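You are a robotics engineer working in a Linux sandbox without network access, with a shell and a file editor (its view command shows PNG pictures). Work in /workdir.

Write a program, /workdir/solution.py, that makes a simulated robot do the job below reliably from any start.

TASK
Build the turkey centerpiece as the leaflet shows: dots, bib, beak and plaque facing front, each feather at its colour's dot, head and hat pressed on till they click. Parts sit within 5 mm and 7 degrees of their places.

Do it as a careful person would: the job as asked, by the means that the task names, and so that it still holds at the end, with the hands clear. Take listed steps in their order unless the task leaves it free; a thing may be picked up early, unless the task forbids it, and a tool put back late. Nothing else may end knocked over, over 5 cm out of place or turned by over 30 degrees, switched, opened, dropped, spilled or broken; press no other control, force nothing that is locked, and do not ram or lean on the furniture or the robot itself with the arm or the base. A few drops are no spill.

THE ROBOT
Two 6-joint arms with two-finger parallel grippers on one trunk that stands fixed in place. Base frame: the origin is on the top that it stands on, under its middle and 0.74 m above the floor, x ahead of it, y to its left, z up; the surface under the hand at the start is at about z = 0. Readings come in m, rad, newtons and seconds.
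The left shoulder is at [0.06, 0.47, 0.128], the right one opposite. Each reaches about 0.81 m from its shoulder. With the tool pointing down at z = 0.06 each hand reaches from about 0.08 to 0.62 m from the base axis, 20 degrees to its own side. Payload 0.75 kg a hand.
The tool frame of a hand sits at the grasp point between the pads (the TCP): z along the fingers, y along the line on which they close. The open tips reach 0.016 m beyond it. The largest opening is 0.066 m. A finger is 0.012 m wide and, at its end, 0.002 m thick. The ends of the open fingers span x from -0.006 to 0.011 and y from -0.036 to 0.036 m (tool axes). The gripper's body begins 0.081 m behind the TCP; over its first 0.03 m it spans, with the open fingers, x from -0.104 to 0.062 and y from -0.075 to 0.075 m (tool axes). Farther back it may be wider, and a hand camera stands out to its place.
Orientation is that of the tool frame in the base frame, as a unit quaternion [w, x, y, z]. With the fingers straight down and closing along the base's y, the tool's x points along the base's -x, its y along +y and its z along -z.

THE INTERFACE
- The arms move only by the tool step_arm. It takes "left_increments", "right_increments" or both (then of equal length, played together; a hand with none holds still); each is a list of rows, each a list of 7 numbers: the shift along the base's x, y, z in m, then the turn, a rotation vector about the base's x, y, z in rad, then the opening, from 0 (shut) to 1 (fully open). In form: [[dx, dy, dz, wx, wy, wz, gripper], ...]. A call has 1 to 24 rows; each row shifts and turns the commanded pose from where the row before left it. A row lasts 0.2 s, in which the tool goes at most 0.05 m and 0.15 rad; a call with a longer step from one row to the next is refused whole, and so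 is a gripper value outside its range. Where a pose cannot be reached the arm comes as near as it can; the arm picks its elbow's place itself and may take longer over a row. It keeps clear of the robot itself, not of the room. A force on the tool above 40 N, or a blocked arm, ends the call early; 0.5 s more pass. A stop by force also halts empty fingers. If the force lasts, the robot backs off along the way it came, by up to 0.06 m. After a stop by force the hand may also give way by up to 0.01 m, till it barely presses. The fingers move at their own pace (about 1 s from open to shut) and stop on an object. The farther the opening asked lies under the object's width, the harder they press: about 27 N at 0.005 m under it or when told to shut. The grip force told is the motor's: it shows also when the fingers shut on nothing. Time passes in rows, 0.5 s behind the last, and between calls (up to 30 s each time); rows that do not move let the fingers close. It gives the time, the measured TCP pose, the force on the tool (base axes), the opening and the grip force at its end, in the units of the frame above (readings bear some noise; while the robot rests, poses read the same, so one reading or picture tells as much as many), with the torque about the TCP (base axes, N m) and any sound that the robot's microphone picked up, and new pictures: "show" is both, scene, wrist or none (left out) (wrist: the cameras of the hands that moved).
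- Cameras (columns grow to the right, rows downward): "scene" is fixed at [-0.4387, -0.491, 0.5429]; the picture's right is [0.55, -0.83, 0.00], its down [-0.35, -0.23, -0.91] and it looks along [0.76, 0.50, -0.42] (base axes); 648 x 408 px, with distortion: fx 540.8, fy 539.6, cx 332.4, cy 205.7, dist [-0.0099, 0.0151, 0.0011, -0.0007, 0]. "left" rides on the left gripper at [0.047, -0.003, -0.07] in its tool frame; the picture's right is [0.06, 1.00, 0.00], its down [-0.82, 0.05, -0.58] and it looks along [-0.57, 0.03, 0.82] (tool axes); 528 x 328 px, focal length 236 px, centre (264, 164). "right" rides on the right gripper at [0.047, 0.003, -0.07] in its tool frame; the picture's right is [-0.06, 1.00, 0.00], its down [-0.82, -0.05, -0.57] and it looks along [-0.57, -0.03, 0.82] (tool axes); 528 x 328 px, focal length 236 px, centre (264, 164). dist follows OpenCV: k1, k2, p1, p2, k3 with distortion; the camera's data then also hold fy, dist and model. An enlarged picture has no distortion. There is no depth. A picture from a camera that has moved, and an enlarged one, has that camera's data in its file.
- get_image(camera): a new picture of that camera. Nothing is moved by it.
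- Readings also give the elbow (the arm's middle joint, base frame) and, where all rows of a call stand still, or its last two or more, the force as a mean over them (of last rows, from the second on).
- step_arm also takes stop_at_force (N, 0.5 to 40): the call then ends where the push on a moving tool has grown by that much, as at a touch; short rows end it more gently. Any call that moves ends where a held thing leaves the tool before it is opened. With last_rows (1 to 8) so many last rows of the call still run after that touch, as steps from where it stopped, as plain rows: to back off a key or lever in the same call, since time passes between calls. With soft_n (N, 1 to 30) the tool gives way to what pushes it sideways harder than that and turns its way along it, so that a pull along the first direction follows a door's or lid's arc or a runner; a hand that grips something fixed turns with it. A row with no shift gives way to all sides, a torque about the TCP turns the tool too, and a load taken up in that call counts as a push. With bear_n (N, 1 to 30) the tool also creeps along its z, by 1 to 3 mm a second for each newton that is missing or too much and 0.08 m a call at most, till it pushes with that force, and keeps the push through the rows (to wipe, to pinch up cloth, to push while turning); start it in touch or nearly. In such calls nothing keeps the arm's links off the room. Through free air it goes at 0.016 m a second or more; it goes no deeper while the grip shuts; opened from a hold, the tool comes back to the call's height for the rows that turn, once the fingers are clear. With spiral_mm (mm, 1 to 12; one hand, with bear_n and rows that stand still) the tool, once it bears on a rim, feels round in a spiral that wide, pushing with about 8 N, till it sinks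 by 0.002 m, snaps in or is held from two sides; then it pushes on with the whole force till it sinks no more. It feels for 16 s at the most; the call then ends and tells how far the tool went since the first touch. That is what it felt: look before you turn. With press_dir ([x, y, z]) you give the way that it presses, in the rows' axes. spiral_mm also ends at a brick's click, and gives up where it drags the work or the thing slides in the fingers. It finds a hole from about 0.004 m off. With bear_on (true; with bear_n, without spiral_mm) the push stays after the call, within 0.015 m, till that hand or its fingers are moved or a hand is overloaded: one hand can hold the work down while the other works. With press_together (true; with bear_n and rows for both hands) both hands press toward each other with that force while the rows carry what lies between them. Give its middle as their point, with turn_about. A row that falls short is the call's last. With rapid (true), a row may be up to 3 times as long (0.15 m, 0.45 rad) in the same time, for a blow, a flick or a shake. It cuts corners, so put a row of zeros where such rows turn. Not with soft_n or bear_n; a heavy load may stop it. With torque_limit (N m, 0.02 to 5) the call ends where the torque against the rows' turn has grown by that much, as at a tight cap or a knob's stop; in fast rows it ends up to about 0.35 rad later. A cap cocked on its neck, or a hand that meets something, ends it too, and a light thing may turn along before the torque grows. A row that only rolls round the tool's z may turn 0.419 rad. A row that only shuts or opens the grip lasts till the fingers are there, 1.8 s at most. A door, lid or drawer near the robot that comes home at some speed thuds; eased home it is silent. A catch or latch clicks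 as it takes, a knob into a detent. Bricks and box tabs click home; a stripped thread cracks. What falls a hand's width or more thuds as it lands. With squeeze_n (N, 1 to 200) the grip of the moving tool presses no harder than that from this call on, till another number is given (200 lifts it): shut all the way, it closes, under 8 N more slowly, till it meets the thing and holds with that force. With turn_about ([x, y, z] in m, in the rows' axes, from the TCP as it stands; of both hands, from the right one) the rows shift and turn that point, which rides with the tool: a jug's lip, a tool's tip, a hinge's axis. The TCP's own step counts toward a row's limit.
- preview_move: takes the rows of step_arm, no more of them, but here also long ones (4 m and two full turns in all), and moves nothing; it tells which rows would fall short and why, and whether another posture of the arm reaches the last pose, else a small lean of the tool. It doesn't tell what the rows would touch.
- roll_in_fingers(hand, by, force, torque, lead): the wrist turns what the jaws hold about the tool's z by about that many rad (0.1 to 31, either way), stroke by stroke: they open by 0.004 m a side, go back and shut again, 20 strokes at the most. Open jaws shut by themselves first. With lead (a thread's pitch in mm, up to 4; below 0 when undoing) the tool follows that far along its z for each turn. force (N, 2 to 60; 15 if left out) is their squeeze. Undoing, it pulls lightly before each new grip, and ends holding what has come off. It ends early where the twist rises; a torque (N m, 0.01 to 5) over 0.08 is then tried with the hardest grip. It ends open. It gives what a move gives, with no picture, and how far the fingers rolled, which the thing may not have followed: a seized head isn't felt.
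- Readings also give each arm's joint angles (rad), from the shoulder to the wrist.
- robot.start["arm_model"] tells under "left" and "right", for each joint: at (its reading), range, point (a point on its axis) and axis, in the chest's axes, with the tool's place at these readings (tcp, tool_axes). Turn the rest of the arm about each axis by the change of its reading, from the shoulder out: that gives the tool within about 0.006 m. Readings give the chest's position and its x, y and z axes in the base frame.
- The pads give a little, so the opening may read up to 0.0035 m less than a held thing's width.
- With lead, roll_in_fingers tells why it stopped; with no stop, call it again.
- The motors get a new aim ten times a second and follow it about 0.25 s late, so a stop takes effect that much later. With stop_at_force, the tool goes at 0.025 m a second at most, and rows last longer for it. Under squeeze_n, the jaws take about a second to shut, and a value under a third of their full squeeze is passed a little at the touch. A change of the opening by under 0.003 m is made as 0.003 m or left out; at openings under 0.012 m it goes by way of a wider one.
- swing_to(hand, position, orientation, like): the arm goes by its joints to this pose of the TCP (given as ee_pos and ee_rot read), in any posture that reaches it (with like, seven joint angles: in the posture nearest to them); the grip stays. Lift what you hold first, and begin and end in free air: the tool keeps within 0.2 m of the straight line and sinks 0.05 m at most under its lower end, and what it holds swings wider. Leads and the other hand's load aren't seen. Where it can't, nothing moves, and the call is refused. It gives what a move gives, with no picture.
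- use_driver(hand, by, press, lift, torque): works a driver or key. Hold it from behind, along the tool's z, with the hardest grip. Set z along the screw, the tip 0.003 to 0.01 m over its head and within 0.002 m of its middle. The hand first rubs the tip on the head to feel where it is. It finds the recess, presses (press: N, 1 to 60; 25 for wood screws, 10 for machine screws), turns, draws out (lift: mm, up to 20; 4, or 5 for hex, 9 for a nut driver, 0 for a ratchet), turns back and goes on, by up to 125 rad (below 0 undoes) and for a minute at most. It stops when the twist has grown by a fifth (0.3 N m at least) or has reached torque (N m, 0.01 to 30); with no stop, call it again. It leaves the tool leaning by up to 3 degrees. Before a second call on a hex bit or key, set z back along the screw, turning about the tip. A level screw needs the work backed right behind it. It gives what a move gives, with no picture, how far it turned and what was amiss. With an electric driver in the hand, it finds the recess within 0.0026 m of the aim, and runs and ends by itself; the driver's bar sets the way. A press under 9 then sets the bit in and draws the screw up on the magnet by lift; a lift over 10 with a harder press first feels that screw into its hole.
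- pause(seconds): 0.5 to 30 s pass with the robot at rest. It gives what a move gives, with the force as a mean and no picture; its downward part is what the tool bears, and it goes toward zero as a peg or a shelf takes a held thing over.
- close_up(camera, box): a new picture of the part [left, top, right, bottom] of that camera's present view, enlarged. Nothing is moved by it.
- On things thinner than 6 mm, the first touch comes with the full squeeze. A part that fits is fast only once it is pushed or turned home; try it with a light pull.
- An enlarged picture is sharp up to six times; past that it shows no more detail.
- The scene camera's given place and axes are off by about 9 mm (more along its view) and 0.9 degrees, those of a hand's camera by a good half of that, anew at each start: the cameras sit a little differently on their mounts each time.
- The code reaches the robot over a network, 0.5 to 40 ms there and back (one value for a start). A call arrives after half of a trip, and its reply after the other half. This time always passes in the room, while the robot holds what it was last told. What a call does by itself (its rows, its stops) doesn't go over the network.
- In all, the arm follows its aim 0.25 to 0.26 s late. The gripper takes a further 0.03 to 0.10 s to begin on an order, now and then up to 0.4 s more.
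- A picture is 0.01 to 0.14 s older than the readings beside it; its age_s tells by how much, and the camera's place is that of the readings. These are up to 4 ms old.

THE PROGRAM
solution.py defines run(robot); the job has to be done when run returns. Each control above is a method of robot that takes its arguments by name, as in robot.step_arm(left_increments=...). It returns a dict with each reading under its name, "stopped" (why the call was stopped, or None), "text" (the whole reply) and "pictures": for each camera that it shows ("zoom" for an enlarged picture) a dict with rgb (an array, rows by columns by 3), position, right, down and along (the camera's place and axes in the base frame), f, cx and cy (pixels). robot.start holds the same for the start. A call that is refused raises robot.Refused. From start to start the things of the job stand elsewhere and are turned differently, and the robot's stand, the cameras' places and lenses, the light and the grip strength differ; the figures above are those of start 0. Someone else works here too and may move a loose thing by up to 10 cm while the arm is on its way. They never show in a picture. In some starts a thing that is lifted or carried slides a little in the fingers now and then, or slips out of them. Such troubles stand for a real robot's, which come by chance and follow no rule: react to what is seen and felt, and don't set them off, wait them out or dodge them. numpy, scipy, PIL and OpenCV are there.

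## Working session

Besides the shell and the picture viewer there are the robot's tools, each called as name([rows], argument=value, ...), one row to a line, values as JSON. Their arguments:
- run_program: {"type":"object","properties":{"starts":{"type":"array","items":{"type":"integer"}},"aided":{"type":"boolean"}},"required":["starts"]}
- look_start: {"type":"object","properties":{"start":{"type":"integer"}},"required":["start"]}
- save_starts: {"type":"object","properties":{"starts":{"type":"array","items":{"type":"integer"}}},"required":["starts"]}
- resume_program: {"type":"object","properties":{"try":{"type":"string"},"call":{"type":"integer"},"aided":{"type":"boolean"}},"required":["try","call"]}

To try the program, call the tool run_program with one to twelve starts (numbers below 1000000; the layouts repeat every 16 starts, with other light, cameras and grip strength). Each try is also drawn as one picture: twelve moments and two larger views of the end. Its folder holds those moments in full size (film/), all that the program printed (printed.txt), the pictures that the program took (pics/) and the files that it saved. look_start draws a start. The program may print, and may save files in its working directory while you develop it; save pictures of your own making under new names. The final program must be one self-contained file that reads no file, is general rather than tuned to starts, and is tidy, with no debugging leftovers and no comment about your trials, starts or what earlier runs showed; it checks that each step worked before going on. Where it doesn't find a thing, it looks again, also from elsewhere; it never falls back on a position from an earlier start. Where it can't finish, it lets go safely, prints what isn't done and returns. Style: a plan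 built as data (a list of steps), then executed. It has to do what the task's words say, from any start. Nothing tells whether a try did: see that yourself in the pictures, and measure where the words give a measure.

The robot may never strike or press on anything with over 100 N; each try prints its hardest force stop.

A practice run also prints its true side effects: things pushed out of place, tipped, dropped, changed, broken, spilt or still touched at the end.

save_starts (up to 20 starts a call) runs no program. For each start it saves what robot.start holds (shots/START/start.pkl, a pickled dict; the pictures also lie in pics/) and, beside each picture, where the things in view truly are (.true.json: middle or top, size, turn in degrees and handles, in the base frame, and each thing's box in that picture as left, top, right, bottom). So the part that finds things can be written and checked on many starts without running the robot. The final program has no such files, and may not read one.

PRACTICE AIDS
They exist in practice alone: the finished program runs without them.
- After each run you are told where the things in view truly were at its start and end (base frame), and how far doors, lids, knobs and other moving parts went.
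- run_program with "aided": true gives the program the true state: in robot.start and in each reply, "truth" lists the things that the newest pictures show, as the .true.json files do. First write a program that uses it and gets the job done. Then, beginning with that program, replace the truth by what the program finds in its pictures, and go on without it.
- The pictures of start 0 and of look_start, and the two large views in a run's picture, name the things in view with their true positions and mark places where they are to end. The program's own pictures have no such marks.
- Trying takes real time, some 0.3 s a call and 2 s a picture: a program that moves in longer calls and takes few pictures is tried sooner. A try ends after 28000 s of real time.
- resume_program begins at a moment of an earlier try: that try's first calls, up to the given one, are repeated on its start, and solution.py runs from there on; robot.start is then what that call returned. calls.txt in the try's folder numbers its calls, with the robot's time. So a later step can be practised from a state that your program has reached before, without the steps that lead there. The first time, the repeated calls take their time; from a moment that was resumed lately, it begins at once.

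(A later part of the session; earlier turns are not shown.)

```bash
cd /workdir && cat src/50_arm.py src/60_room.py
```

```text
# ---------------------------------------------------------------- one arm

UPPER_LENGTH, FORE_LENGTH, HAND_LENGTH = 0.30585, 0.3, 0.1997
WIDE_OPEN = 66 * MM
ROOMY = 18 * MM
JOINT_LIMITS = np.array([[-2.2, -1.2, 0.25, -2.9, 0.25, -2.95], [2.2, 1.36, 2.6, 2.9, 2.13, 2.95]])
# How far a joint trails its command: by friction, by more friction under load, and by the load itself.
JOINT_SLACK, LOAD_SLACK, LOAD_DROOP = 0.001 * np.array([[3.6, 2.4, 6, 1.6, 1.6, 3.6], [0, 11.6, 3.3, 14, 0, 0],
                                                        [0, 23, 21, 100, 60, 0]])
JOINT_GIVE = 1 / np.array([100, 230, 230, 50, 90, 10])
JOINT_REACH = np.array([0.5, 0.55, 0.45, 0.2, 0.25, 0.12])
# How far off the readings may be: joint zeros, the arm's base, the camera on its mount.
FLAW_SIZES = np.r_[np.array([0.7, 0.7, 0.7, 2, 2, 2]) * DEG, [3 * MM] * 3, [0.4 * DEG] * 3,
                   [5 * MM] * 3, [0.5 * DEG] * 3]


class Setback(Exception):
    """Something did not go as planned; the step that was under way may be tried afresh."""


class Line:
    """Passes calls on to the robot, and counts the clicks that its microphone picks up."""

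    def __init__(self, robot):
        self.robot, self.start, self.clicks = robot, robot.start, 0

    def call(self, control, **arguments):
        try:
            reply = getattr(self.robot, control)(**arguments)
        except self.robot.Refused as refusal:
            raise Setback(f"{control} was refused: {refusal}") from refusal
        self.clicks += any(sound in str(reply.get("heard")) for sound in ("snap", "click"))
        return reply


def link_poses(joints):
    """Poses of upper arm, forearm and tool, seen from the shoulder."""
    upper = turn(EZ, joints[0]) @ turn(EY, joints[1])
    fore = upper @ shift(z=UPPER_LENGTH) @ turn(EY, joints[2]) @ turn(EZ, joints[3])
    tool = fore @ shift(z=FORE_LENGTH) @ turn(EY, joints[4]) @ turn(EZ, joints[5]) @ shift(z=HAND_LENGTH)
    return upper, fore, tool


def vertical_levers(joints):
    """Each joint's levers for upright forces: at the fingertips, and summed over the links that it bears."""
    upper, fore, tool = link_poses(joints)
    hinges = np.array([0 * EZ] * 2 + [fore[:3, 3]] * 2 + [carry(fore, FORE_LENGTH * EZ)] * 2)
    axes = np.array([EZ, upper[:3, 1], upper[:3, 1], fore[:3, 2], fore[:3, 1], tool[:3, 2]])
    places = carry(tool, [3 * MM, 0, 12 * MM]), carry(tool, [-0.01, 0, -0.12]), carry(fore, 0.15 * EZ), carry(upper, 0.2 * EZ)
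    tip, hand, forearm, upper_arm = ((np.cross(place - hinges, EZ) * axes).sum(1) for place in places)
    return tip, hand + forearm * [0, 1, 1, 0, 0, 0] + upper_arm * [0, 1, 0, 0, 0, 0]


def joint_angles(tool):
    """The elbow-up joint angles for a tool pose seen from the shoulder; a straight elbow if it is too far."""
    wrist = tool[:3, 3] - HAND_LENGTH * tool[:3, 2]
    bend = (wrist @ wrist - UPPER_LENGTH ** 2 - FORE_LENGTH ** 2) / (2 * UPPER_LENGTH * FORE_LENGTH)
    waist, elbow = np.arctan2(wrist[1], wrist[0]), np.arccos(np.clip(bend, -1, 1))
    shoulder = (np.arctan2(np.hypot(*wrist[:2]), wrist[2])
                - np.arctan2(FORE_LENGTH * np.sin(elbow), UPPER_LENGTH + FORE_LENGTH * np.cos(elbow)))
    rest = (turn(EZ, waist) @ turn(EY, shoulder + elbow)).T @ tool
    return np.array([waist, shoulder, elbow, np.arctan2(rest[1, 2], rest[0, 2]),
                     np.arccos(np.clip(rest[2, 2], -1, 1)), np.arctan2(rest[2, 1], -rest[2, 0])])


def leeway(joints):
    """How far the joints are from their limits, and the hand from folding onto the forearm."""
    folding = 2.1 - 0.35 * (abs(joints[5]) - 1.5) - joints[4]
    return min((joints - JOINT_LIMITS[0]).min(), (JOINT_LIMITS[1] - joints).min(), folding)


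def travel(joints, other):
    """A rough measure, in metres, of how far the arm moves between two postures."""
    return np.linalg.norm((other - joints) * JOINT_REACH, axis=-1)


def sweep(joints, other, spacing):
    return np.linspace(joints, other, int(travel(joints, other) / spacing) + 2)[1:]


class Arm:
    def __init__(self, line, side):
        self.line, self.side, self.partner = line, side, None
        start = line.start
        self.shoulder = shift(*np.add(start["chest position"], start["arm_model"][side]["point"][1]))
        self.read(start)
        picture = start["pictures"][side]
        axes = Rotation.from_matrix(np.c_[picture["right"], picture["down"], picture["along"]]).as_matrix()
        self.given_mount = inverse(self.shoulder @ link_poses(self.joints)[2]) @ frame(axes, picture["position"])
        self.set_flaws(np.zeros(len(FLAW_SIZES)))
        self.aim, self.sag = self.joints, np.zeros(6)
        self.grip = min(self.opening / WIDE_OPEN, 1.0)
        self.rest = np.array([0.25 * np.sign(self.shoulder[1, 3]), -0.2, 1.45, 0, 1.5, 0])
        self.gains = None
        self.held = self.hold = None

    def set_flaws(self, flaws):
        self.flaws, self.zeros = flaws, flaws[:6]
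        self.base, self.mount = nudge(self.shoulder, flaws[6:12]), nudge(self.given_mount, flaws[12:])

    def read(self, reply):
        w, x, y, z = reply[f"{self.side}_ee_rot"]
        tool = frame(Rotation.from_quat([x, y, z, w]).as_matrix(), reply[f"{self.side}_ee_pos"])
        self.joints = joint_angles(inverse(self.shoulder) @ tool)
        self.opening = reply[f"{self.side}_opening"]

    def take_command(self):
        """Gives the robot a known pose to count the later steps from; the hand must be in free air."""
        self.aim = self.joints
        tool = self.shoulder @ link_poses(self.aim)[2]
        orientation = np.roll(Rotation.from_matrix(tool[:3, :3]).as_quat(), 1).tolist()
        self.read(self.line.call("swing_to", hand=self.side, position=tool[:3, 3].tolist(), orientation=orientation))
        self.sag = np.zeros(6)

    def tool_at(self, joints):
        return self.base @ link_poses(joints + self.zeros)[2]

    @property
    def pose(self):
        return self.tool_at(self.joints)

    @property
    def grips(self):
        """Whether the fingers stand as far apart as the hold needs."""
        return max(self.hold.width - 5 * MM, 0.4 * self.hold.width) < self.opening < self.hold.width + 3 * MM

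    def joints_for(self, pose, spare=0.0):
        """The readings at which the tool truly has this pose, or None if it is out of reach."""
        joints = joint_angles(inverse(self.base) @ pose) - self.zeros
        return joints if leeway(joints) > spare else None

    def reach(self, pose):
        joints = self.joints_for(pose, -0.04)
        if joints is None:
            raise Setback(f"the {self.side} arm cannot reach that far")
        return joints

    def parts(self, joints=None, opening=None):
        """The arm's hand, forearm and upper arm as (shape, pose)."""
        upper, fore, tool = self.base @ link_poses((self.joints if joints is None else joints) + self.zeros)
        hand = hand_shape(round(self.opening if opening is None else opening, 4))
        return [(hand, tool), (FOREARM, fore), (UPPER_ARM, upper)]

    def margins(self, joints, obstacles, opening):
        """How near the arm and what it holds come to the obstacles in a posture, and how low they reach."""
        upper, fore, tool = self.base @ link_poses(joints + self.zeros)
        hand = [PALM.skin, *finger_points(FINGER.skin, opening)]
        if self.held:
            hand.append(carry(self.held.local, self.held.shape.skin))
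        points = np.r_[carry(tool, np.vstack(hand)), carry(fore, FOREARM.skin)]
        return obstacles.gap(np.r_[points, carry(upper, UPPER_ARM.skin)]), points[:, 2].min()

    def is_clear(self, joints, obstacles, floor):
        gap, lowest = self.margins(joints, obstacles, WIDE_OPEN)
        return gap > ROOMY and lowest > floor

    def send(self, aims):
        """Commands a list of postures as rows of tool steps."""
        rows = []
        for aim in aims:
            step = offset(link_poses(self.aim)[2], link_poses(aim)[2])
            count = int(max(np.linalg.norm(step[:3]) / 0.048, np.linalg.norm(step[3:]) / 0.145)) + 1
            rows += [[*map(float, step / count), float(self.grip)]] * count
            self.aim = aim
        for first in range(0, len(rows), 24):
            reply = self.line.call("step_arm", **{f"{self.side}_increments": rows[first:first + 24]})
            self.read(reply)
            self.partner.read(reply)
            if reply["stopped"]:
                self.aim, self.sag = self.joints, np.zeros(6)
                raise Setback(f"the {self.side} arm was stopped: {reply['stopped']}")

    def follow(self, path, touching=False, push=0.0):
        """Moves through postures, ready to press straight down with push newtons on what it meets.
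        Each joint is led by its slack, which is given back at the end."""
        stops = np.array([self.joints, *path, path[-1], path[-1]])
        steps = np.diff(stops[:-2], axis=0)
        ways = np.sign([steps[0], *steps, steps[-1], 0 * steps[-1]]) * (abs(steps).sum(0) > 0.0007)
        tips, loads = np.swapaxes([vertical_levers(joints) for joints in stops], 0, 1)
        lead = ways * (JOINT_SLACK + LOAD_SLACK * abs(loads)) + LOAD_DROOP * loads - JOINT_GIVE * tips * push
        self.send(stops + lead + self.sag)
        if not touching:
            self.sag = self.sag + (path[-1] - self.joints) / 2

    def glide(self, pose, spacing=8 * MM, **options):
        """Moves the tool straight to a pose."""
        self.follow(np.array([self.reach(stop) for stop in between(self.pose, pose, spacing)]), **options)

    def settle(self, pose, within=1 * MM, tries=5):
        for _ in range(tries):
            distance, angle = apart(self.pose, pose)
            if max(distance, 0.1 * angle) < within:
                break
            self.glide(pose)

    def open_to(self, opening):
        if self.grip != min(opening / WIDE_OPEN, 1.0):
            self.grip = min(opening / WIDE_OPEN, 1.0)
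            self.send([self.aim] * 3)


# ---------------------------------------------------------------- what is where, and how to get there

TALLEST_THING = 0.27
TALLEST_PART = 0.135
TABLE_COLOUR = np.array([0.47, 0.53, 0.57])


class Thing:
    """Something on the table. It may ride on a base: another thing, or the arm that holds it."""

    def __init__(self, name, shape):
        self.name, self.kind, self.shape = name, name.split()[-1], shape
        self.base = self.local = self.last_seen = self.taken_from = None
        self.clicked = False

    @property
    def known(self):
        return self.local is not None and (not isinstance(self.base, Thing) or self.base.known)

    @property
    def pose(self):
        return self.local if self.base is None else self.base.pose @ self.local

    @property
    def middle(self):
        return carry(self.pose, self.shape.centre)

    def put(self, pose, base=None):
        self.base, self.local = base, pose if base is None else inverse(base.pose) @ pose

    def forget(self):
        self.last_seen = self.pose if self.known else self.last_seen
        self.base = self.local = None

    def rides_on(self, other):
        return self is other or isinstance(self.base, Thing) and self.base.rides_on(other)


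class Room:
    def __init__(self, robot):
        self.line = Line(robot)
        self.arms = [Arm(self.line, "left"), Arm(self.line, "right")]
        self.arms[0].partner, self.arms[1].partner = self.arms[::-1]
        shapes = {"plinth": plinth_shape(), "leaflet": leaflet_shape(), "holder": holder_shape(),
                  "fan": fan_shape(), "body": body_shape(), "plaque": plaque_shape(), "head": head_shape(),
                  "hat": hat_shape(), **{f"{colour} feather": feather_shape(colour) for colour in COLOURS}}
        self.things = {name: Thing(name, shape) for name, shape in shapes.items()}
        self.random = np.random.default_rng(0)
        self.camera_doubt, self.setbacks = 3 * DEG, 0

    @property
    def floor(self):
        """The height above which nothing unknown can stand."""
        return TALLEST_PART if self.things["plinth"].known and self.things["leaflet"].known else TALLEST_THING

    @property
    def free_arms(self):
        return [arm for arm in self.arms if not arm.held]

    def whim(self):
        """A random term for a merit, so that other choices are made once a step has failed."""
        return 0.15 * min(self.setbacks, 2) * self.random.normal()

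    def load_of(self, thing):
        """The thing and all that rides on it."""
        return [other for other in self.things.values() if other.rides_on(thing)]

    def standing(self, without=()):
        """The robot's fixed parts and the known things, as (shape, pose)."""
        fixed = [(POLE, np.eye(4))] + [(ARM_BASE, shift(*arm.shoulder[:2, 3])) for arm in self.arms]
        return fixed + [(thing.shape, thing.pose) for thing in self.things.values()
                        if thing.known and thing not in without]

    def scenery(self, without=()):
        return self.standing(without) + self.arms[0].parts() + self.arms[1].parts()

    def obstacles(self, arm, without=()):
        return Obstacles(self.standing([arm.held, *without]) + arm.partner.parts())

    def route(self, arm, goal):
        """Postures to pass through on a clear way to the goal, or None. It keeps high where it can."""
        obstacles, ends = self.obstacles(arm), np.array([arm.joints, goal])

        def clear(joints):
            wanted = (end_margins + np.outer(travel(ends, joints), [0.15, 0.3])).min(0)
            wanted = np.minimum(wanted, [ROOMY, self.floor]) - [1.5 * MM, 10 * MM]
            return np.all(arm.margins(joints, obstacles, arm.opening) > wanted)

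        def free(joints, other):
            return all(map(clear, self.random.permutation(sweep(joints, other, 10 * MM))))

        end_margins = np.array([arm.margins(joints, obstacles, arm.opening) for joints in ends])
        trees, stop = ([[ends[0]]], [[goal]]), ends[0]
        for count in range(3000 if end_margins[1, 0] > 0 else 0):
            mine, theirs = trees[count % 2], trees[1 - count % 2]
            way = mine[int(len(mine) * self.random.random() ** 0.5)]
            if count:
                stride = self.random.normal(size=6) * [0.4, 0.4, 0.5, 0.4, 0.5, 0.3] - [0, 0.5, 0, 0, 0, 0]
                stop = way[-1] + stride * self.random.uniform(0.2, 1) ** 2
                if leeway(stop) < min(0.02, leeway(way[-1])) or not free(way[-1], stop):
                    continue
                mine.append(way + [stop])
            nearest = min(theirs, key=lambda other: travel(other[-1], stop))
            if free(stop, nearest[-1]):
                return shortened((mine[-1] + nearest[::-1])[::-1 if count % 2 else 1], free)
        return None

    def go(self, arm, goal):
        """Takes the arm to a posture through free air; the other arm makes way if it has to."""
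        stops = self.route(arm, goal)
        if stops is None:
            self.drive(arm.partner, self.route(arm.partner, arm.partner.rest) or [arm.partner.joints])
            stops = self.route(arm, goal)
        if stops is None:
            raise Setback(f"there is no clear way for the {arm.side} arm")
        self.drive(arm, stops)

    def drive(self, arm, stops):
        legs = [[*sweep(a, b, 28 * MM), b] for a, b in zip(stops, stops[1:])]
        if travel(stops[0], stops[-1]) > 3 * MM:
            arm.follow(np.vstack(legs)[:-1])

    def peer(self, arm, goal):
        """Takes an empty hand to a posture to look from, and spreads its fingers out of the view."""
        self.go(arm, goal)
        arm.open_to(WIDE_OPEN)

    def rise(self, arm):
        """Lifts the hand above everything on the table by the shoulder alone."""
        joints = arm.joints
        while arm.tool_at(joints)[2, 3] < TALLEST_THING + 0.05 and joints[1] > JOINT_LIMITS[0, 1]:
            joints = joints - [0, 0.02, 0, 0, 0, 0]
        self.drive(arm, [arm.joints, joints])
        arm.take_command()

    def park(self, arm):
        if travel(arm.joints, arm.rest) > 15 * MM:
            self.go(arm, arm.rest)

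    def viewpoints(self, arm, target, distances, elevations):
        """Postures in which the arm's camera looks at the target from these distances and elevations."""
        found, to_tool = [], inverse(arm.mount)
        for distance, elevation, azimuth in itertools.product(distances, elevations, range(0, 360, 20)):
            away = bearing(azimuth * DEG, elevation * DEG)
            camera = pointing(-away, EZ, target + distance * away)
            found += [arm.joints_for(camera @ turn(EZ, roll * DEG) @ to_tool, 0.08) for roll in range(0, 360, 45)]
        return [joints for joints in found if joints is not None]

    def clear_postures(self, arm, postures, also=(), floor=None):
        """Those of the postures that leave room to all that stands, one by one."""
        obstacles = Obstacles(self.standing() + list(also))
        return (joints for joints in postures if arm.is_clear(joints, obstacles, floor or self.floor))

    def bare_view(self, arm, joints=None):
        """The arm's whole view with no picture in it, for working out what it would show."""
        parts = arm.parts() if joints is None else arm.parts(joints, WIDE_OPEN)
        return View(self.line.start["pictures"][arm.side], parts[0][1] @ arm.mount, arms=parts + arm.partner.parts())

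    def look(self, arm, points=None, margin=8):
        """A new picture from the arm's camera, enlarged about the points if they are given."""
        whole = self.bare_view(arm)
        if points is None:
            picture = self.line.call("get_image", camera=arm.side)["pictures"][arm.side]
        else:
            pixels = np.clip(whole.project(points)[0], 0, whole.size)
            size = np.clip((np.ptp(pixels, axis=0) + 2 * margin) / whole.size, 1 / 5, 1).max() * whole.size
            corner = np.clip((pixels.max(0) + pixels.min(0) - size) / 2, 0, whole.size - size)
            region = [int(edge) for edge in (*corner, *(corner + size))]
            picture = self.line.call("close_up", camera=arm.side, box=region)["pictures"]["zoom"]
        if arm.gains is None:
            arm.gains = self.white_balance(View(picture, whole.camera))
        return View(picture, whole.camera, arm.gains, whole.arms)

    def white_balance(self, view):
        """The gains that give the table top, the bluest thing below the camera, its own colour."""
        pixels = pixel_grid(view, 4).reshape(-1, 2)
        bare = np.isinf(trace(view, pixels, self.scenery())[0]) & on_table(view.table_points(pixels, 0))
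        colours = view.colours(pixels[bare][None], 1.5)[0]
        blueness = colours[:, 2] / (colours[:, 0] + 0.05)
        low, high = np.percentile(blueness, [60, 90])
        return TABLE_COLOUR / np.median(colours[(blueness >= low) & (blueness <= high)], axis=0)

    def sight(self, view, thing, cov, pose=None):
        """Fits a thing to a view. The head's outline doesn't show how it is turned, so its beak is sought first."""
        pose, others = thing.pose if pose is None else pose, self.scenery([thing])
        found = fit(view, thing.shape, pose, cov, others)
        if thing.kind == "head":
            turned, sure = face_front(view, thing.shape, found.pose, others, 90)
            if sure:
                pose, cov = pose @ inverse(found.pose) @ turned, cov + spread(0, [0, 0, 4 * DEG], pose[:3, :3])
                found = fit(view, thing.shape, pose, cov, others)
        return found


def shortened(stops, free):
    """The way without those stops that can be passed by."""
    kept, at = [stops[0]], 0
    while at < len(stops) - 1:
        at = next((far for far in range(len(stops) - 1, at + 1, -1) if free(stops[at], stops[far])), at + 1)
        kept.append(stops[at])
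    return kept


def on_table(points):
    """Whether points lie over the part of the table that the arms work on."""
    return (points[..., 0] > -0.02) & (points[..., 0] < 0.75) & (abs(points[..., 1]) < 0.66)
```

```bash
cd /workdir && cat src/62_calibration.py src/64_search.py src/70_grips.py
```

```text
# ---------------------------------------------------------------- learning how the readings err

def sighting(view, found, place, angle):
    """A fitted pose in its camera's frame, and the weights for a miss from it."""
    axes = np.kron(np.eye(2), view.camera[:3, :3].T)
    cov = axes @ found.cov @ axes.T + spread(place, angle)
    return inverse(view.camera) @ found.pose, np.linalg.cholesky(np.linalg.inv(cov)).T


def shaky(view, pose, place, angle):
    """Covariance of a thing's pose as seen by a camera whose own pose is only known so well."""
    arm = lever(pose[:3, 3] - view.camera[:3, 3])
    return arm @ spread(place, angle) @ arm.T


def adjust(room, sightings):
    """Sets both arms' flaws and the plinth's pose so as to explain the sightings best.
    A sighting is (arm, posture, pose seen, weights): of the plinth, or without a posture of the fingers."""
    plinth = room.things["plinth"]
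    guess = plinth.pose if plinth.known else np.eye(4)

    def misses(values):
        for arm, flaws in zip(room.arms, values[:-3].reshape(2, -1)):
            arm.set_flaws(flaws * FLAW_SIZES)
        pose = shift(*(guess[:2, 3] + values[-3:-1] * 0.01)) @ turn(EZ, heading(guess) + values[-1] * 0.03)
        if plinth.known:
            plinth.put(pose)
        rows = [values[:-3], values[-3:] * 0.01]
        for arm, joints, seen, weights in sightings:
            expected = inverse(arm.mount) if joints is None else inverse(arm.tool_at(joints) @ arm.mount) @ pose
            rows.append(weights @ offset(seen, expected))
        return np.concatenate(rows)

    first = np.r_[np.concatenate([arm.flaws / FLAW_SIZES for arm in room.arms]), 0, 0, 0]
    return misses(least_squares(misses, first, loss="soft_l1", f_scale=2.5, ftol=1e-3, diff_step=None).x)


def sight_fingers(room, arm):
    """Sightings of the arm's own fingertips, half shut and wide open."""
    sightings = []
    for opening in (WIDE_OPEN, 26 * MM):
        arm.open_to(opening)
        shape = hand_shape(round(arm.opening, 4))
        view = room.look(arm, carry(arm.pose, shape.solids[0].points[:4] * [[[1, 1, 1]], [[1, -1, 1]]]).reshape(-1, 3), 45)
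        found = fit(view, shape, arm.pose, shaky(view, arm.pose, 5 * MM, 0.5 * DEG), rounds=5)
        if found.support > 0.7:
            sightings.append((arm, None, *sighting(view, found, 0.4 * MM, 0.3 * DEG)))
    arm.open_to(WIDE_OPEN)
    return sightings


def varied(postures, first, count):
    """So many of the postures, as unlike as can be, in an order that makes the way short."""
    postures, chosen = np.array(postures), [first]
    for _ in range(count):
        chosen.append(postures[cdist(postures, chosen).min(1).argmax()])
    for k in range(1, count):
        chosen[k:] = sorted(chosen[k:], key=lambda joints: travel(chosen[k - 1], joints))
    return chosen[1:]


def sight_plinth(room, arm, sightings):
    """Adds sightings of the plinth from many postures of one arm, learning from each."""
    plinth, missed = room.things["plinth"], 0
    postures = room.viewpoints(arm, plinth.middle, (0.4, 0.47), (48, 62, 76))
    postures = room.clear_postures(arm, postures, arm.partner.parts())
    for count, joints in enumerate(varied(list(postures), arm.joints, 8)):
        room.go(arm, joints)
        rough = count - missed < 3
        view = room.look(arm, carry(plinth.pose, plinth.shape.points), 40 if rough else 12)
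        found = room.sight(view, plinth, shaky(view, plinth.pose, 6 * MM, (3 if rough else 1.2) * DEG))
        if found.support > 0.7:
            sightings.append((arm, arm.joints, *sighting(view, found, 0.5 * MM, 0.1 * DEG)))
            adjust(room, sightings)
        else:
            missed += 1
        if missed > 2:
            plinth.forget()
            raise Setback("the plinth is no longer where it was seen")


# ---------------------------------------------------------------- finding things

TURNS_TO_TRY = {"plinth": 2, "fan": 2, "plaque": 2, "body": 72, "head": 72}


def upright(place, angle):
    """Covariance of the pose of a thing that stands on the table."""
    return spread([place, place, 1 * MM], [0.4 * DEG, 0.4 * DEG, angle])


def paint_map(room, view, thing):
    """For every other pixel: 1 where it looks like the thing, -1 where not, 0 where something known is in the way."""
    tones, coarse = tone(view.colours(pixel_grid(view, 2), 0.8)), pixel_grid(view, 6)
    like = np.max([likeness(tones, solid.paint) for solid in thing.shape.solids if solid.outlined], axis=0)
    like = like / (like + likeness(tones, "table") + 0.2)
    gaps = np.ones((2 * int(30 * thing.shape.radius) + 1,) * 2, np.uint8)
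    like = cv2.morphologyEx(like, cv2.MORPH_CLOSE, gaps)
    if thing.kind == "leaflet":
        printed = cv2.morphologyEx(tones[..., 0], cv2.MORPH_BLACKHAT, np.ones((7, 7), np.uint8)) / 0.15
        like *= cv2.morphologyEx(np.clip(printed - 0.5, 0, 1), cv2.MORPH_CLOSE, gaps)
    depth = trace(view, coarse.reshape(-1, 2), room.standing([thing]) + view.arms)[0].reshape(coarse.shape[:2])
    hidden = cv2.dilate(cv2.resize(np.isfinite(depth).astype(np.uint8), like.shape[::-1]), np.ones((5, 5), np.uint8))
    return np.where(hidden, 0, 2.5 * like - 1)


def covered(view, chart, points):
    """The paint map's values at each row of points, weighted by the area of the picture that each stands for."""
    pixels, depth = view.project(points)
    x, y = np.moveaxis(pixels - pixels.mean(1, keepdims=True), -1, 0)
    area = np.sqrt(np.maximum(x.var(1) * y.var(1) - (x * y).mean(1) ** 2, 0))
    share = np.maximum(depth, 0.1) ** -3
    share *= np.minimum(area, 8000)[:, None] / 100 / share.mean(1, keepdims=True)
    return share * cv2.remap(chart, (pixels / 2 - 0.5).astype(np.float32), None, cv2.INTER_LINEAR)


def spot(room, views, thing, allowed):
    """The pose on the table at which the thing covers most of its own colours in the views, or None.
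    allowed tells which of an array of places come into question. A leaflet is taken to face the robot."""
    shape, maps = thing.shape, [paint_map(room, view, thing) for view in views]

    def scores(trials):
        places = (trials[:, :1] + 1j * trials[:, 1:2]) + np.exp(1j * trials[:, 2:]) * (shape.probes[:, :2] @ [1, 1j])
        points = np.stack(np.broadcast_arrays(places.real, places.imag, shape.probes[:, 2]), -1)
        values = np.hstack([covered(view, chart, points) for view, chart in zip(views, maps)])
        readable = (thing.kind != "leaflet") | (np.sin(trials[:, 2] - np.arctan2(trials[:, 1], trials[:, 0])) < -0.3)
        return np.where(allowed(trials[:, :2]) & readable, values.sum(1) / (abs(values).sum(1) + 10) ** 0.3, -1)

    seeds = np.vstack([view.table_points(pixel_grid(view, 2)[chart > 0.2], shape.centre[2])
                       for view, chart in zip(views, maps)])
    seeds = seeds[allowed(seeds[:, :2])]
    if len(seeds) < 10:
        return None
    for width, count in ((1, 4000), (0.6, 2000), (0.3, 1000), (0.12, 700), (0.05, 500)):
        scatter = np.array([shape.radius / 3, shape.radius / 3, 3 * width]) * width
        trials = seeds[room.random.integers(len(seeds), size=count)] + room.random.normal(size=(count, 3)) * scatter
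        merits = scores(trials)
        seeds = trials[np.argsort(-merits)[:count // 40]]
    return shift(*seeds[0, :2]) @ turn(EZ, seeds[0, 2]) if merits.max() > 2 else None


def survey(room):
    """Whole pictures from above that between them show all of the table; other ones at each call."""
    places = box(range(40, 720, 40), range(-620, 640, 40), (20,))
    wanted, views = np.ones(len(places)), []
    for arm in room.free_arms:
        room.park(arm.partner)
        side = np.sign(arm.shoulder[1, 3])
        postures = [joints for target in box((200, 450), (100 * side, 420 * side), (0,))
                    for joints in room.viewpoints(arm, target, (0.43,), (65, 80))]
        postures = room.clear_postures(arm, room.random.permutation(postures), arm.partner.parts())
        postures = list(itertools.islice(postures, 80))
        shown = np.array([in_sight(view, places, view.arms) / (1 + (cdist(places, [view.camera[:3, 3]])[:, 0] / 0.55) ** 6)
                          for view in (room.bare_view(arm, joints) for joints in postures)])
        for _ in range(4):
            best = (shown @ wanted / (1 + 0.3 * travel(arm.joints, postures))).argmax()
            room.peer(arm, postures[best])
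            views.append(room.look(arm))
            wanted *= 1 - 0.7 * shown[best]
    return views


def go_and_see(room, thing, pose, tried, elevations=(45, 58, 72), frontal=False):
    """Takes a free hand to where its camera shows a thing at this pose well, and returns that arm.
    It shuns the directions in tried, and adds the new one."""
    middle, marks, reach = carry(pose, thing.shape.centre), carry(pose, thing.shape.probes), 0.2 + thing.shape.radius
    flat = thing.kind in ("fan", "plaque", "holder", "feather")
    others, ranked, best = room.standing(room.load_of(thing)), [], (-np.inf,)
    for arm in room.free_arms:
        for joints in room.viewpoints(arm, middle, (reach, reach + 0.06, reach + 0.12), elevations):
            away = (arm.tool_at(joints) @ arm.mount)[:3, 3] - middle
            facing = -unit(away) @ pose[:3, 1]
            merit = (2 * facing if frontal else flat * abs(facing)) - 2 * np.linalg.norm(away) + room.whim()
            merit -= 0.3 * travel(arm.joints, joints) + sum(np.exp(4 * (unit(away) @ way - 1)) for way in tried)
            ranked.append((merit, arm, joints, unit(away)))
    obstacles = {arm: Obstacles(others + [(thing.shape, pose)] + arm.partner.parts(arm.partner.rest)) for arm in room.arms}
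    for merit, arm, joints, way in sorted(ranked, key=lambda entry: -entry[0]):
        if merit > best[0] and arm.is_clear(joints, obstacles[arm], room.floor):
            view = room.bare_view(arm, joints)
            merit -= 2 * np.mean(~in_sight(view, marks, others + view.arms[:3]))
            best = max(best, (merit, arm, joints, way), key=lambda entry: entry[0])
    if len(best) == 1:
        raise Setback(f"no hand can get a view of the {thing.name}")
    _, arm, joints, way = best
    tried.append(way)
    room.park(arm.partner)
    room.peer(arm, joints)
    return arm


def recognise(room, view, thing, guess):
    """The best fit of a standing thing to a whole view, anywhere near the guess; None if nothing there is like it."""
    rough = spot(room, [view], thing, lambda places: cdist(places, [guess[:2, 3]])[:, 0] < 0.13)
    if rough is None:
        return None
    doubt = upright(2 * MM + thing.shape.radius / 12, 8 * DEG) + shaky(view, rough, 1 * MM, room.camera_doubt)
    fits = [fit(view, thing.shape, rough @ turn(EZ, angle * DEG), doubt, room.scenery([thing]))
            for angle in ((0, -15, 15, 90) if thing.kind in ("plinth", "holder", "leaflet") else (0,))]
    return max(fits, key=lambda found: found.support)


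def identify(room, thing, guess):
    """Has a close look at where a thing seems to be. Tells whether it is there, and if so puts it down as known."""
    turns, readable = TURNS_TO_TRY.get(thing.kind, 1), thing.kind == "leaflet"
    tried, unsure = [], 0
    while len(tried) < 2 + min(unsure, 3):
        arm = go_and_see(room, thing, guess, tried, frontal=readable)
        found = recognise(room, room.look(arm), thing, guess)
        if found is None:
            return False
        view = room.look(arm, carry(found.pose, thing.shape.points), 20)
        found, sure = room.sight(view, thing, upright(2 * MM, 2 * DEG) + shaky(view, guess, 0, 0.3 * DEG), found.pose), True
        if turns > 1:
            pose, sure = face_front(view, thing.shape, found.pose, room.scenery([thing]), turns)
            found = room.sight(view, thing, upright(2 * MM, (10 if turns > 2 else 2) * DEG), pose)
        if sure and found.support > (0.85 if readable else 0.6):
            thing.put(level(found.pose))
            return True
        if found.support > 0.45:
            guess, unsure = level(found.pose), unsure + 1
    return False


def find(room, thing, views):
    """Finds a thing near where it last was, or else in the views of the whole table, which it renews if need be."""
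    if thing.last_seen is not None and identify(room, thing, level(thing.last_seen)):
        return
    for _ in range(3):
        views[:] = views or survey(room)
        refuted = [(9, 9)]
        for _ in range(3):
            guess = spot(room, views, thing, lambda places: on_table(places) & (cdist(places, refuted).min(1) > 0.08))
            if guess is None:
                break
            if identify(room, thing, guess):
                return
            refuted.append(guess[:2, 3])
        views.clear()
    raise Setback(f"the {thing.name} is nowhere to be seen")


def find_feathers(room, feathers):
    """Finds which slot of the holder each of the feathers stands in, and how it leans."""
    holder, tried = room.things["holder"], []
    blade = box((-7, 0, 7), (0,), range(50, 105, 9))
    while feathers:
        if len(tried) == 4:
            raise Setback(f"the {feathers[0].name} is not in the holder")
        arm = go_and_see(room, holder, holder.pose, tried, (50, 60))
        view = room.look(arm, carry(holder.pose, box((-120, 120), (-65, 65), (0, 125))))
        options = []
        for pose in (holder.pose, holder.pose @ turn(EZ, np.pi)):
            slots = [pose @ shift(x, y, 6 * MM) for x, y in HOLDER_SLOTS]
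            tones = tone(view.colours(view.project(np.array([carry(slot, blade) for slot in slots]))[0]))
            match = np.array([likeness(tones, feather.shape.solids[0].paint).mean(1) for feather in feathers])
            places = linear_sum_assignment(-match)[1]
            options.append((match[range(len(feathers)), places].sum(), [slots[place] for place in places]))
        for feather, slot in zip(feathers, max(options, key=lambda option: option[0])[1]):
            feather.put(slot, holder)
        for feather in feathers:
            found = room.sight(view, feather, spread([2 * MM, 2 * MM, 1 * MM], 4 * DEG))
            feather.put(found.pose, holder) if found.support > 0.55 else feather.forget()
        feathers = [feather for feather in feathers if not feather.known]


def find_missing(room):
    """Finds all that isn't known, the big things first."""
    views = []
    for thing in room.things.values():
        if thing.local is None and thing.kind != "feather":
            find(room, thing, views)
        if thing.kind == "holder":
            find_feathers(room, [other for other in room.things.values() if other.kind == "feather" and not other.known])


def calibrate(room):
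    """Learns how each arm's readings err, from looks at its own fingers and at the plinth."""
    plinth, sightings = room.things["plinth"], []
    for arm in room.arms:
        room.rise(arm)
    for arm in room.arms:
        room.park(arm.partner)
        postures = room.viewpoints(arm, np.array([0.3, 0.15 * np.sign(arm.shoulder[1, 3]), 0]), (0.42,), (75,))
        room.go(arm, min(room.clear_postures(arm, postures, arm.partner.parts()), key=lambda q: travel(q, arm.joints)))
        room.look(arm)
        sightings += sight_fingers(room, arm)
    adjust(room, sightings)
    find(room, plinth, [])
    for arm in sorted(room.arms, key=lambda arm: -travel(arm.joints, arm.rest)):
        room.park(arm.partner)
        sight_plinth(room, arm, sightings)
    if np.percentile(abs(adjust(room, sightings)), 90) > 3:
        plinth.forget()
        raise Setback("the looks at the plinth do not agree")
    room.camera_doubt = 0.4 * DEG


# ---------------------------------------------------------------- where to hold a part

ALL_ROUND = range(0, 360, 15)
FACES = (90, 270)
FINGER_ROOM = 8 * MM


@dataclass
class Grip:
    """The tool's pose in a part's frame, the part's width there, and how much this hold is to be shunned."""
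    pose: np.ndarray
    width: float
    fault: float

    @property
    def gape(self):
        return min(self.width + 2 * FINGER_ROOM, WIDE_OPEN)


def pinches(point, width, azimuths, lean, overlap, fault=0.0):
    """Grips that close level on a point, the fingers leaning by up to so many degrees
    and their tips reaching overlap beyond it. Lengths are in millimetres."""
    grips = []
    for azimuth, angle in itertools.product(azimuths, range(-lean, lean + 1, 10)):
        across = bearing(azimuth * DEG, 0)
        along = carry(turn(across, angle * DEG), -EZ)
        pose = pointing(along, across, np.array(point) * MM) @ shift(-3 * MM, 0, (overlap - 16) * MM)
        grips.append(Grip(pose, width * MM, fault + (angle / 90) ** 2))
    return grips


GRIPS = {
    "plinth": pinches((0, 29.2, 28), 33.5, FACES, 20, 4) + pinches((0, -35, 28), 37, FACES, 20, 4, 0.3),
    "fan": pinches((0, 0, 62), 18.6, FACES, 40, 12),
    "feather": pinches((0, 0, 88), 7.1, FACES, 50, 12),
    "body": pinches((0, 0, 79), 19.2, ALL_ROUND, 50, 4),
    "head": pinches((0, 0, 16), 38, (0, 15, 30, 150, 165, 180, 195, 210, 330, 345), 50, 8),
    "hat": pinches((0, 0, 15), 25.3, ALL_ROUND, 50, 6),
    "plaque": [grip for x in (-45, -30, 0, 30, 45) for grip in pinches((x, 0, 27), 12, FACES, 50, 6, abs(x) / 150)],
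}


def stand_off(tool):
    """Where the tool waits before it goes in, and after it has let go."""
    return shift(z=25 * MM) @ tool @ shift(z=-50 * MM)


def way_in(tool):
    return [stand_off(tool), tool @ shift(z=-22 * MM), tool]


def best_of(room, thing, options):
    """The best option that the arm can reach with room to spare, or None.
    An option is (arm, grip, the tool poses that it takes, ...)."""
    obstacles, ranked, best = Obstacles(room.standing([thing])), [], (-np.inf, None)
    for option in options:
        arm, grip, tools = option[:3]
        postures = list(itertools.takewhile(lambda joints: joints is not None, (arm.joints_for(t, 0.03) for t in tools)))
        if len(postures) == len(tools):
            ranked.append((4 * min(0.25, *map(leeway, postures)) - grip.fault + room.whim(), postures, option))
    for merit, postures, option in sorted(ranked, key=lambda entry: -entry[0]):
        if merit + 1 <= best[0]:
            break
        gap = 12 * MM
        for joints in postures:
            if gap > 2.5 * MM:
                gap = min(gap, option[0].margins(joints, obstacles, option[1].gape)[0])
        if gap > 2.5 * MM and merit + gap / (12 * MM) > best[0]:
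            best = merit + gap / (12 * MM), option
    return best[1]


def ways_to_carry(room, thing, start, goals, depth):
    """Options for taking a thing at one pose and setting it down at any of the goals, so deep."""
    for arm, grip in itertools.product(room.arms, GRIPS[thing.kind]):
        taking = way_in(start @ grip.pose)
        if all(arm.joints_for(tool, 0.03) is not None for tool in taking):
            for goal in goals:
                above = goal @ shift(z=depth + 30 * MM) @ grip.pose
                yield arm, grip, [above, *way_in(goal @ grip.pose), *taking], goal
```

```bash
cd /workdir && cat src/72_handling.py src/74_aligning.py src/76_seating.py src/77_pressing.py
```

```text
# ---------------------------------------------------------------- taking, moving and letting go

def recheck(room, arm, thing, doubt):
    """Corrects a standing thing's pose by a look from where the arm is."""
    tilt = (4 if thing.kind == "feather" else 0.4) * DEG
    view = room.look(arm, carry(thing.pose, thing.shape.points), 20)
    found = room.sight(view, thing, spread([doubt, doubt, 1 * MM], [tilt, tilt, 3 * DEG]))
    if found.support < 0.55:
        thing.forget()
        raise Setback(f"the {thing.name} is not where it was")
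    thing.put(found.pose, thing.base)


def approach(room, arm, thing, tool, opening):
    """Brings the fingers to just short of a tool pose, given in the thing's frame, looking on the way."""
    room.park(arm.partner)
    arm.open_to(opening)
    room.go(arm, arm.reach(stand_off(thing.pose @ tool)))
    recheck(room, arm, thing, 4 * MM)
    arm.glide(way_in(thing.pose @ tool)[1])
    recheck(room, arm, thing, 1.5 * MM)


def take(room, arm, thing, grip):
    approach(room, arm, thing, grip.pose, grip.gape)
    arm.settle(thing.pose @ grip.pose)
    arm.open_to(0)
    arm.held, arm.hold, thing.taken_from = thing, grip, (thing.pose, thing.base)
    thing.put(arm.pose @ inverse(grip.pose), arm)
    if not arm.grips:
        let_go(arm, thing.taken_from[1])
        raise Setback(f"the fingers did not close on the {thing.name}")


def lift(arm):
    """Draws the held part straight out of whatever it stands in."""
    height = (45 if arm.held.kind == "feather" else 30) * MM
    arm.glide(shift(*arm.held.pose[:3, 2] * height) @ arm.pose)


def draw_back(arm):
    for tool in way_in(arm.pose)[1::-1]:
        arm.glide(tool)


def let_go(arm, base=None):
    """Opens the fingers, leaves what they held to its new base, and draws back."""
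    thing, arm.held = arm.held, None
    thing.put(thing.pose, base)
    arm.open_to(arm.hold.gape)
    draw_back(arm)


def set_down(room, arm, pose, base=None):
    """Stands the held part at a pose, and lets go."""
    thing = arm.held
    tool = pose @ inverse(thing.local)
    room.go(arm, arm.reach(shift(z=40 * MM) @ tool))
    arm.settle(shift(z=(24 if base else 8) * MM) @ tool)
    arm.glide(shift(z=-2 * MM) @ tool, 2.5 * MM, touching=True, push=1)
    let_go(arm, base)
    thing.put(pose, base)


def stopover(room, thing, goals, depth):
    """A way to carry a part to a free place on the table from which a hand can take it on to one of the goals."""
    obstacles = Obstacles(room.standing([thing]))
    for x, y, yaw in room.random.uniform((0.15, -0.35, -np.pi), (0.48, 0.3, np.pi), (400, 3)):
        place = shift(x, y) @ turn(EZ, yaw)
        if (obstacles.gap(carry(shift(z=30 * MM) @ place, thing.shape.skin)) > 29 * MM
                and obstacles.gap(carry(place, thing.shape.skin[thing.shape.skin[:, 2] > 15 * MM])) > 15 * MM
                and best_of(room, thing, ways_to_carry(room, thing, place, goals, depth))):
            option = best_of(room, thing, ways_to_carry(room, thing, thing.pose, [place], 0))
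            if option:
                return option
    raise Setback(f"no hand can carry the {thing.name} to its place")


def pick_up(room, thing, goals, depth):
    """Takes a part by a hold that lets it be set at one of the goals. Returns the arm and that goal."""
    if thing.base in room.arms:
        arm = thing.base
        return arm, max(goals, key=lambda goal: leeway(joint_angles(inverse(arm.base) @ goal @ inverse(thing.local))))
    for _ in range(3):
        direct = best_of(room, thing, ways_to_carry(room, thing, thing.pose, goals, depth))
        if direct is None and thing.kind == "feather":
            break
        arm, grip, _, goal = direct or stopover(room, thing, goals, depth)
        take(room, arm, thing, grip)
        lift(arm)
        if direct:
            return arm, goal
        set_down(room, arm, goal)
    raise Setback(f"no hand can carry the {thing.name} to its place")


# ---------------------------------------------------------------- lining a held part up with its place

def watch_posts(room, arm, base, hover, tools):
    """Two postures from which the other arm sees the held part at hover and its base, from different sides.
    They leave room for the working arm at the given tool poses."""
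    watcher, thing = arm.partner, arm.held
    spot = hover[:3, 3]
    working = [arm.parts(arm.reach(tool)) + [(thing.shape, tool @ thing.local)] for tool in tools]
    pair = [(thing.shape, hover), (base.shape, base.pose)]
    hiders = arm.parts(arm.reach(hover @ inverse(thing.local))) + room.standing([thing, base])
    marks = [carry(pose, shape.skin) for shape, pose in pair]
    marks = np.vstack([room.random.permutation(points[cdist(points, [spot])[:, 0] < 70 * MM])[:20] for points in marks])
    postures = room.viewpoints(watcher, spot, (0.22, 0.29), (22, 34, 46))
    rated = []
    for joints in room.clear_postures(watcher, postures, itertools.chain(*working), 0.1):
        view = room.bare_view(watcher, joints)
        away = view.camera[:3, 3] - spot
        depth = trace(view, view.project(marks)[0], hiders + watcher.parts(joints, WIDE_OPEN)[:1])[0]
        shown = np.mean(depth > np.linalg.norm(marks - view.camera[:3, 3], axis=1))
        slant = 1 - abs(unit(away)[2] - 0.55) - 0.4 * (unit(away) @ hover[:3, 0]) ** 4
        ease = 1 + 0.3 * min(leeway(joints), 0.3) - 0.1 * travel(watcher.joints, joints) + room.whim()
        rated.append((joints, unit(away), shown ** 2 * slant * ease / np.sqrt(np.linalg.norm(away))))
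    if not rated:
        raise Setback(f"the {watcher.side} arm finds no place to watch from")
    postures, ways, merits = map(np.array, zip(*rated))
    pairs = np.outer(merits, merits) * (0.1 + np.sqrt(np.maximum(1 - (ways @ ways.T) ** 2, 0)))
    chosen = sorted(np.unravel_index(pairs.argmax(), pairs.shape), key=lambda index: merits[index])
    return postures[chosen]


def compare(room, camera_arm, thing, base, cov):
    """Corrects the thing's pose, known to within cov, by a picture that shows it along with its base.
    Returns the new covariance, or None if the picture does not show both."""
    near = carry(base.pose, base.shape.skin)
    near = near[cdist(near, [thing.pose[:3, 3]])[:, 0] < thing.shape.radius + 45 * MM]
    view = room.look(camera_arm, np.r_[carry(thing.pose, thing.shape.points), near])
    anchor = room.sight(view, base, shaky(view, base.pose, 1.5 * MM, 0.4 * DEG) + spread(1 * MM, 0.6 * DEG))
    if anchor.support < 0.35:
        return None
    seen_base, arm = anchor.pose @ inverse(base.pose), lever(thing.pose[:3, 3] - base.pose[:3, 3])
    sight_line = np.r_[thing.pose[:3, 3] - view.camera[:3, 3], 0, 0, 0]
    noise = arm @ anchor.cov @ arm.T + np.outer(sight_line, sight_line) * 0.006 ** 2
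    found = room.sight(view, thing, 1.5 * (cov + noise) + spread(0.8 * MM, 0.6 * DEG), seen_base @ thing.pose)
    if found.support < 0.35:
        return None
    noise += found.cov
    gain = cov @ np.linalg.inv(cov + noise + spread(0.1 * MM, 0.15 * DEG))
    thing.put(nudge(thing.pose, gain @ offset(thing.pose, inverse(seen_base) @ found.pose)), thing.base)
    return cov - gain @ cov


# ---------------------------------------------------------------- putting a held part into its seat

@dataclass
class Seat:
    """A part's pose on its base, how deep it goes in, and in how many turns it looks the same.
    foot gives the half sizes of a sharp-edged foot; a part without one has a lead-in of its own."""
    part: str
    base: str
    pose: np.ndarray
    depth: float
    turns: int = 1
    foot: tuple = ()
    clicks: bool = False

    def goals(self, room):
        return [room.things[self.base].pose @ self.pose @ turn(EZ, 2 * np.pi * k / self.turns) for k in range(self.turns)]

    def nearest_goal(self, room):
        return min(self.goals(room), key=lambda goal: apart(goal, room.things[self.part].pose)[1])

    def miss(self, room):
        """The step from the seat to the part, in the seat's axes."""
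        return offset(np.eye(4), inverse(self.nearest_goal(room)) @ room.things[self.part].pose)

    def holds(self, room):
        """Whether the part is in the seat. One that clicks may still stand proud, and be turned."""
        miss = self.miss(room)
        height, angles = (self.depth, miss[3:5]) if self.clicks else (3 * MM, miss[3:])
        return np.linalg.norm(miss[:2]) < 4 * MM and miss[2] < height and np.linalg.norm(angles) < 7 * DEG


def entry(seat, signs):
    """A part's poses, seen from its seat: those that lead up to the rim, and those within it.
    A sharp foot dips one corner in, slantwise, finds the two walls there, and then comes upright."""
    if not seat.foot:
        inside = seat.depth - (3 if seat.clicks else 7) * MM
        return [shift(z=seat.depth + height * MM) for height in (12, 8, 4)], [shift(z=inside)]
    foot, press = np.array(seat.foot) * MM, 1.3 * MM
    lean = np.minimum(np.arcsin(2.25 * MM / foot), 15 * DEG)
    tilted = turn(EY, signs[0] * lean[0]) @ turn(EX, -signs[1] * lean[1]) @ shift(*(-foot * signs))
    poses = [shift(*(signs * (foot + np.minimum(-foot * np.sin(lean) - height, press))), seat.depth + height) @ tilted
             for height in np.array([11, 7, 3, -5.5]) * MM]
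    return poses[:3], [poses[3], shift(*(signs * press), 1 * MM)]


def track_plinth(room, arm, doubt=4 * MM):
    """Follows the plinth, which slides a little when a part is pushed into it."""
    plinth = room.things["plinth"]
    view = room.look(arm, carry(plinth.pose, plinth.shape.points), 15 + doubt / MM)
    cov = shaky(view, plinth.pose, 1 * MM, 0.3 * DEG) + spread([doubt, doubt, 0], [0, 0, doubt / 0.11])
    found = room.sight(view, plinth, cov)
    if found.support > 0.45:
        plinth.put(level(found.pose))


class Seating:
    """One arm fits the part that it holds into a slot while the other watches."""

    def __init__(self, room, arm, seat, goal):
        self.room, self.arm, self.watcher, self.seat = room, arm, arm.partner, seat
        self.part, self.base = room.things[seat.part], room.things[seat.base]
        self.local = inverse(self.base.pose) @ goal
        self.cov = spread(3 * MM, (5 if seat.clicks else 2) * DEG)
        corners = itertools.product((-1, 1), repeat=2) if seat.foot else [(1, 1)]
        ways = [entry(seat, np.array(signs)) for signs in corners]
        options = [(arm, arm.hold, [self.tool_for(pose) for pose in above + within], above, within)
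                   for above, within in ways]
        tools, self.above, self.within = (best_of(room, self.part, options) or options[0])[2:]
        self.hover = self.above.pop(0)
        self.posts = watch_posts(room, arm, self.base, self.goal @ self.hover,
                                 [tools[0], tools[3], *way_in(tools[-1])])

    @property
    def goal(self):
        return self.base.pose @ self.local

    @property
    def height(self):
        """How far the part stands out of its seat."""
        return (inverse(self.goal) @ self.part.pose)[2, 3]

    def tool_for(self, pose):
        return self.goal @ pose @ inverse(self.part.local)

    def check(self, arm):
        cov = compare(self.room, arm, self.part, self.base, self.cov)
        self.cov = self.cov if cov is None else cov
        return cov is not None

    def line_up(self):
        """Measures the hovering part against its base from two sides and from the hand that holds it."""
        seen = 0
        for post in sorted(self.posts, key=lambda joints: travel(joints, self.watcher.joints)):
            self.room.peer(self.watcher, post)
            seen += self.check(self.watcher)
        return seen + self.check(self.arm) > 1

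    def insert(self):
        """Leads the part past the rim and pushes it down; tells whether it got there."""
        for pose in self.above:
            self.arm.glide(self.tool_for(pose))
        for pose in self.within:
            self.arm.glide(self.tool_for(pose), 2.5 * MM, touching=True)
        for beyond in (2, 5, 8) if self.height < self.seat.depth - 3 * MM else ():
            aside = (inverse(self.goal) @ self.part.pose)[:2, 3]
            self.arm.glide(self.tool_for(shift(*aside, -beyond * MM)), 2.5 * MM, touching=True)
            if self.height < 2 * MM:
                return True
        return False

    def back_off(self):
        way_out = self.goal[:3, 2] * (self.hover[2, 3] - self.height)
        self.arm.glide(shift(*way_out) @ self.arm.pose, 4 * MM, touching=True)
        self.arm.glide(self.tool_for(self.hover))
        track_plinth(self.room, self.watcher)

    def fit_part(self):
        self.room.go(self.arm, self.arm.reach(self.tool_for(self.hover @ shift(z=15 * MM))))
        self.arm.glide(self.tool_for(self.hover))
        for _ in range(5):
            if not self.line_up():
                self.cov = self.cov + spread(5 * MM, 7 * DEG)
            elif self.insert():
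                return
            else:
                self.back_off()
                self.cov = self.cov + spread(1.5 * MM, 1.5 * DEG)
        raise Setback(f"the {self.part.name} does not go into its place")


class PegSeating(Seating):
    """The same for a part that goes on a peg, as far as a light push takes it."""

    def seen_height(self):
        self.cov = self.cov + spread(1.5 * MM, 2 * DEG)
        self.check(self.watcher)
        return self.height

    def insert(self):
        arm, depth = self.arm, self.seat.depth
        arm.glide(self.tool_for(shift(z=depth + 6 * MM)))
        arm.settle(self.tool_for(shift(z=depth + 2.5 * MM)), tries=6)
        inside = self.tool_for(self.within[0])
        for push in (1, 3):
            arm.glide(inside, 2.5 * MM, touching=True, push=push)
        if self.seen_height() > depth - 0.5 * MM:
            # A part that has caught after all would pull its base out of the plinth, so a short tug comes first.
            arm.glide(shift(z=5 * MM) @ arm.pose, 2.5 * MM, touching=True)
            if self.seen_height() > depth + 0.5 * MM:
                return False
        arm.glide(inside, 2.5 * MM, touching=True, push=6)
        arm.follow([arm.joints], touching=True)
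        return True


def examine(room, seat, arm=None, enough=None):
    """Measures a part that stands free against its base, from ever new sides, till it is seen to be right.
    The first look is from where the given arm is. Tells whether the part was seen at all."""
    part, base = room.things[seat.part], room.things[seat.base]
    cov, tried, seen = spread(2.5 * MM, np.array([3, 3, 10 if seat.clicks else 3]) * DEG), [], 0
    for _ in range(4):
        arm = arm or go_and_see(room, part, part.pose, tried, (30, 42, 55), bool(part.shape.tells))
        narrowed = compare(room, arm, part, base, cov)
        cov, seen, arm = cov if narrowed is None else narrowed, seen + (narrowed is not None), None
        sure = seen and (seat.turns > 2 or cov[5, 5] < (2.5 * DEG) ** 2)
        if seen > 2 or sure and (enough or seat.holds)(room):
            break
    return seen > 0


def mount(room, seat):
    """Carries a part to its seat, fits it, lets go, and makes sure that it sits there."""
    part, base = room.things[seat.part], room.things[seat.base]
    if part.base is base and seat.holds(room):
        return
    arm, goal = pick_up(room, part, seat.goals(room), seat.depth)
    clicks = room.line.clicks
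    seating = (PegSeating if seat.clicks else Seating)(room, arm, seat, goal)
    seating.fit_part()
    let_go(arm, base)
    part.put(goal @ shift(z=seating.height * seat.clicks), base)
    part.clicked = room.line.clicks > clicks
    track_plinth(room, arm.partner)
    if not examine(room, seat, arm.partner):
        part.forget()
        raise Setback(f"the {part.name} is gone from its place")
    if not seat.holds(room):
        raise Setback(f"the {part.name} does not sit right")
    if not seat.clicks:
        part.put(seat.nearest_goal(room), base)


# ---------------------------------------------------------------- pressing a part on till it clicks

def upright_hold(room, part, grips):
    """The arm and the grip with which to press on a part from straight above."""
    options = [(arm, replace(grip, fault=30 * grip.fault), way_in(part.pose @ grip.pose))
               for arm in room.arms for grip in grips]
    option = best_of(room, part, options)
    if option is None:
        raise Setback(f"no hand can press on the {part.name}")
    return option[:2]


def bear_down(room, arm, tool):
    """Pushes down at a tool pose, ever harder, till something clicks; tells whether it did."""
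    clicks = room.line.clicks
    for push in range(4, 37, 4):
        arm.follow([arm.reach(tool)], touching=True, push=push)
        if room.line.clicks > clicks or np.linalg.norm(offset(tool, arm.pose)[:2]) > 6 * MM:
            break
    arm.follow([arm.joints], touching=True)
    return room.line.clicks > clicks


def press_head(room, seat):
    """Takes the head by its peg, turns its beak to the front, and presses it home."""
    head, body = room.things[seat.part], room.things[seat.base]
    if not head.clicked:
        mount(room, seat)

    def faces_front(_):
        return abs(seat.miss(room)[5]) < 3 * DEG

    for _ in range(4):
        if head.clicked and faces_front(room):
            head.put(seat.nearest_goal(room) @ turn(EZ, seat.miss(room)[5]), body)
            return
        miss = seat.miss(room)
        arm, grip = upright_hold(room, head, pinches((0, 0, 39), 5, ALL_ROUND, 10, 2.3))
        take(room, arm, head, grip)
        try:
            arm.glide(head.pose @ turn(EZ, -miss[5]) @ grip.pose, touching=True)
            head.clicked = head.clicked or bear_down(room, arm, shift(z=-miss[2]) @ arm.pose)
        finally:
            let_go(arm, body)
        head.put(seat.nearest_goal(room) @ shift(z=0 if head.clicked else miss[2]), body)
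        if not examine(room, seat, enough=faces_front):
            head.forget()
            raise Setback("the head is gone from its place")
    raise Setback("the head does not click home with its beak to the front")


def press_hat(room, seat):
    """Presses on the hat's crown with shut fingers."""
    hat, crown = room.things[seat.part], room.things[seat.part].shape.points[:, 2].max()
    if not hat.clicked:
        mount(room, seat)
        arm, grip = upright_hold(room, hat, pinches((0, 0, crown / MM), -16, ALL_ROUND, 10, -1))
        approach(room, arm, hat, grip.pose, 0)
        arm.settle(shift(z=3 * MM) @ hat.pose @ grip.pose)
        hat.clicked = bear_down(room, arm, shift(z=-2 * MM) @ hat.pose @ grip.pose)
        draw_back(arm)
        examine(room, seat)
    if not hat.clicked or not seat.holds(room):
        raise Setback("the hat does not click home")
    hat.put(seat.nearest_goal(room), room.things[seat.base])
```

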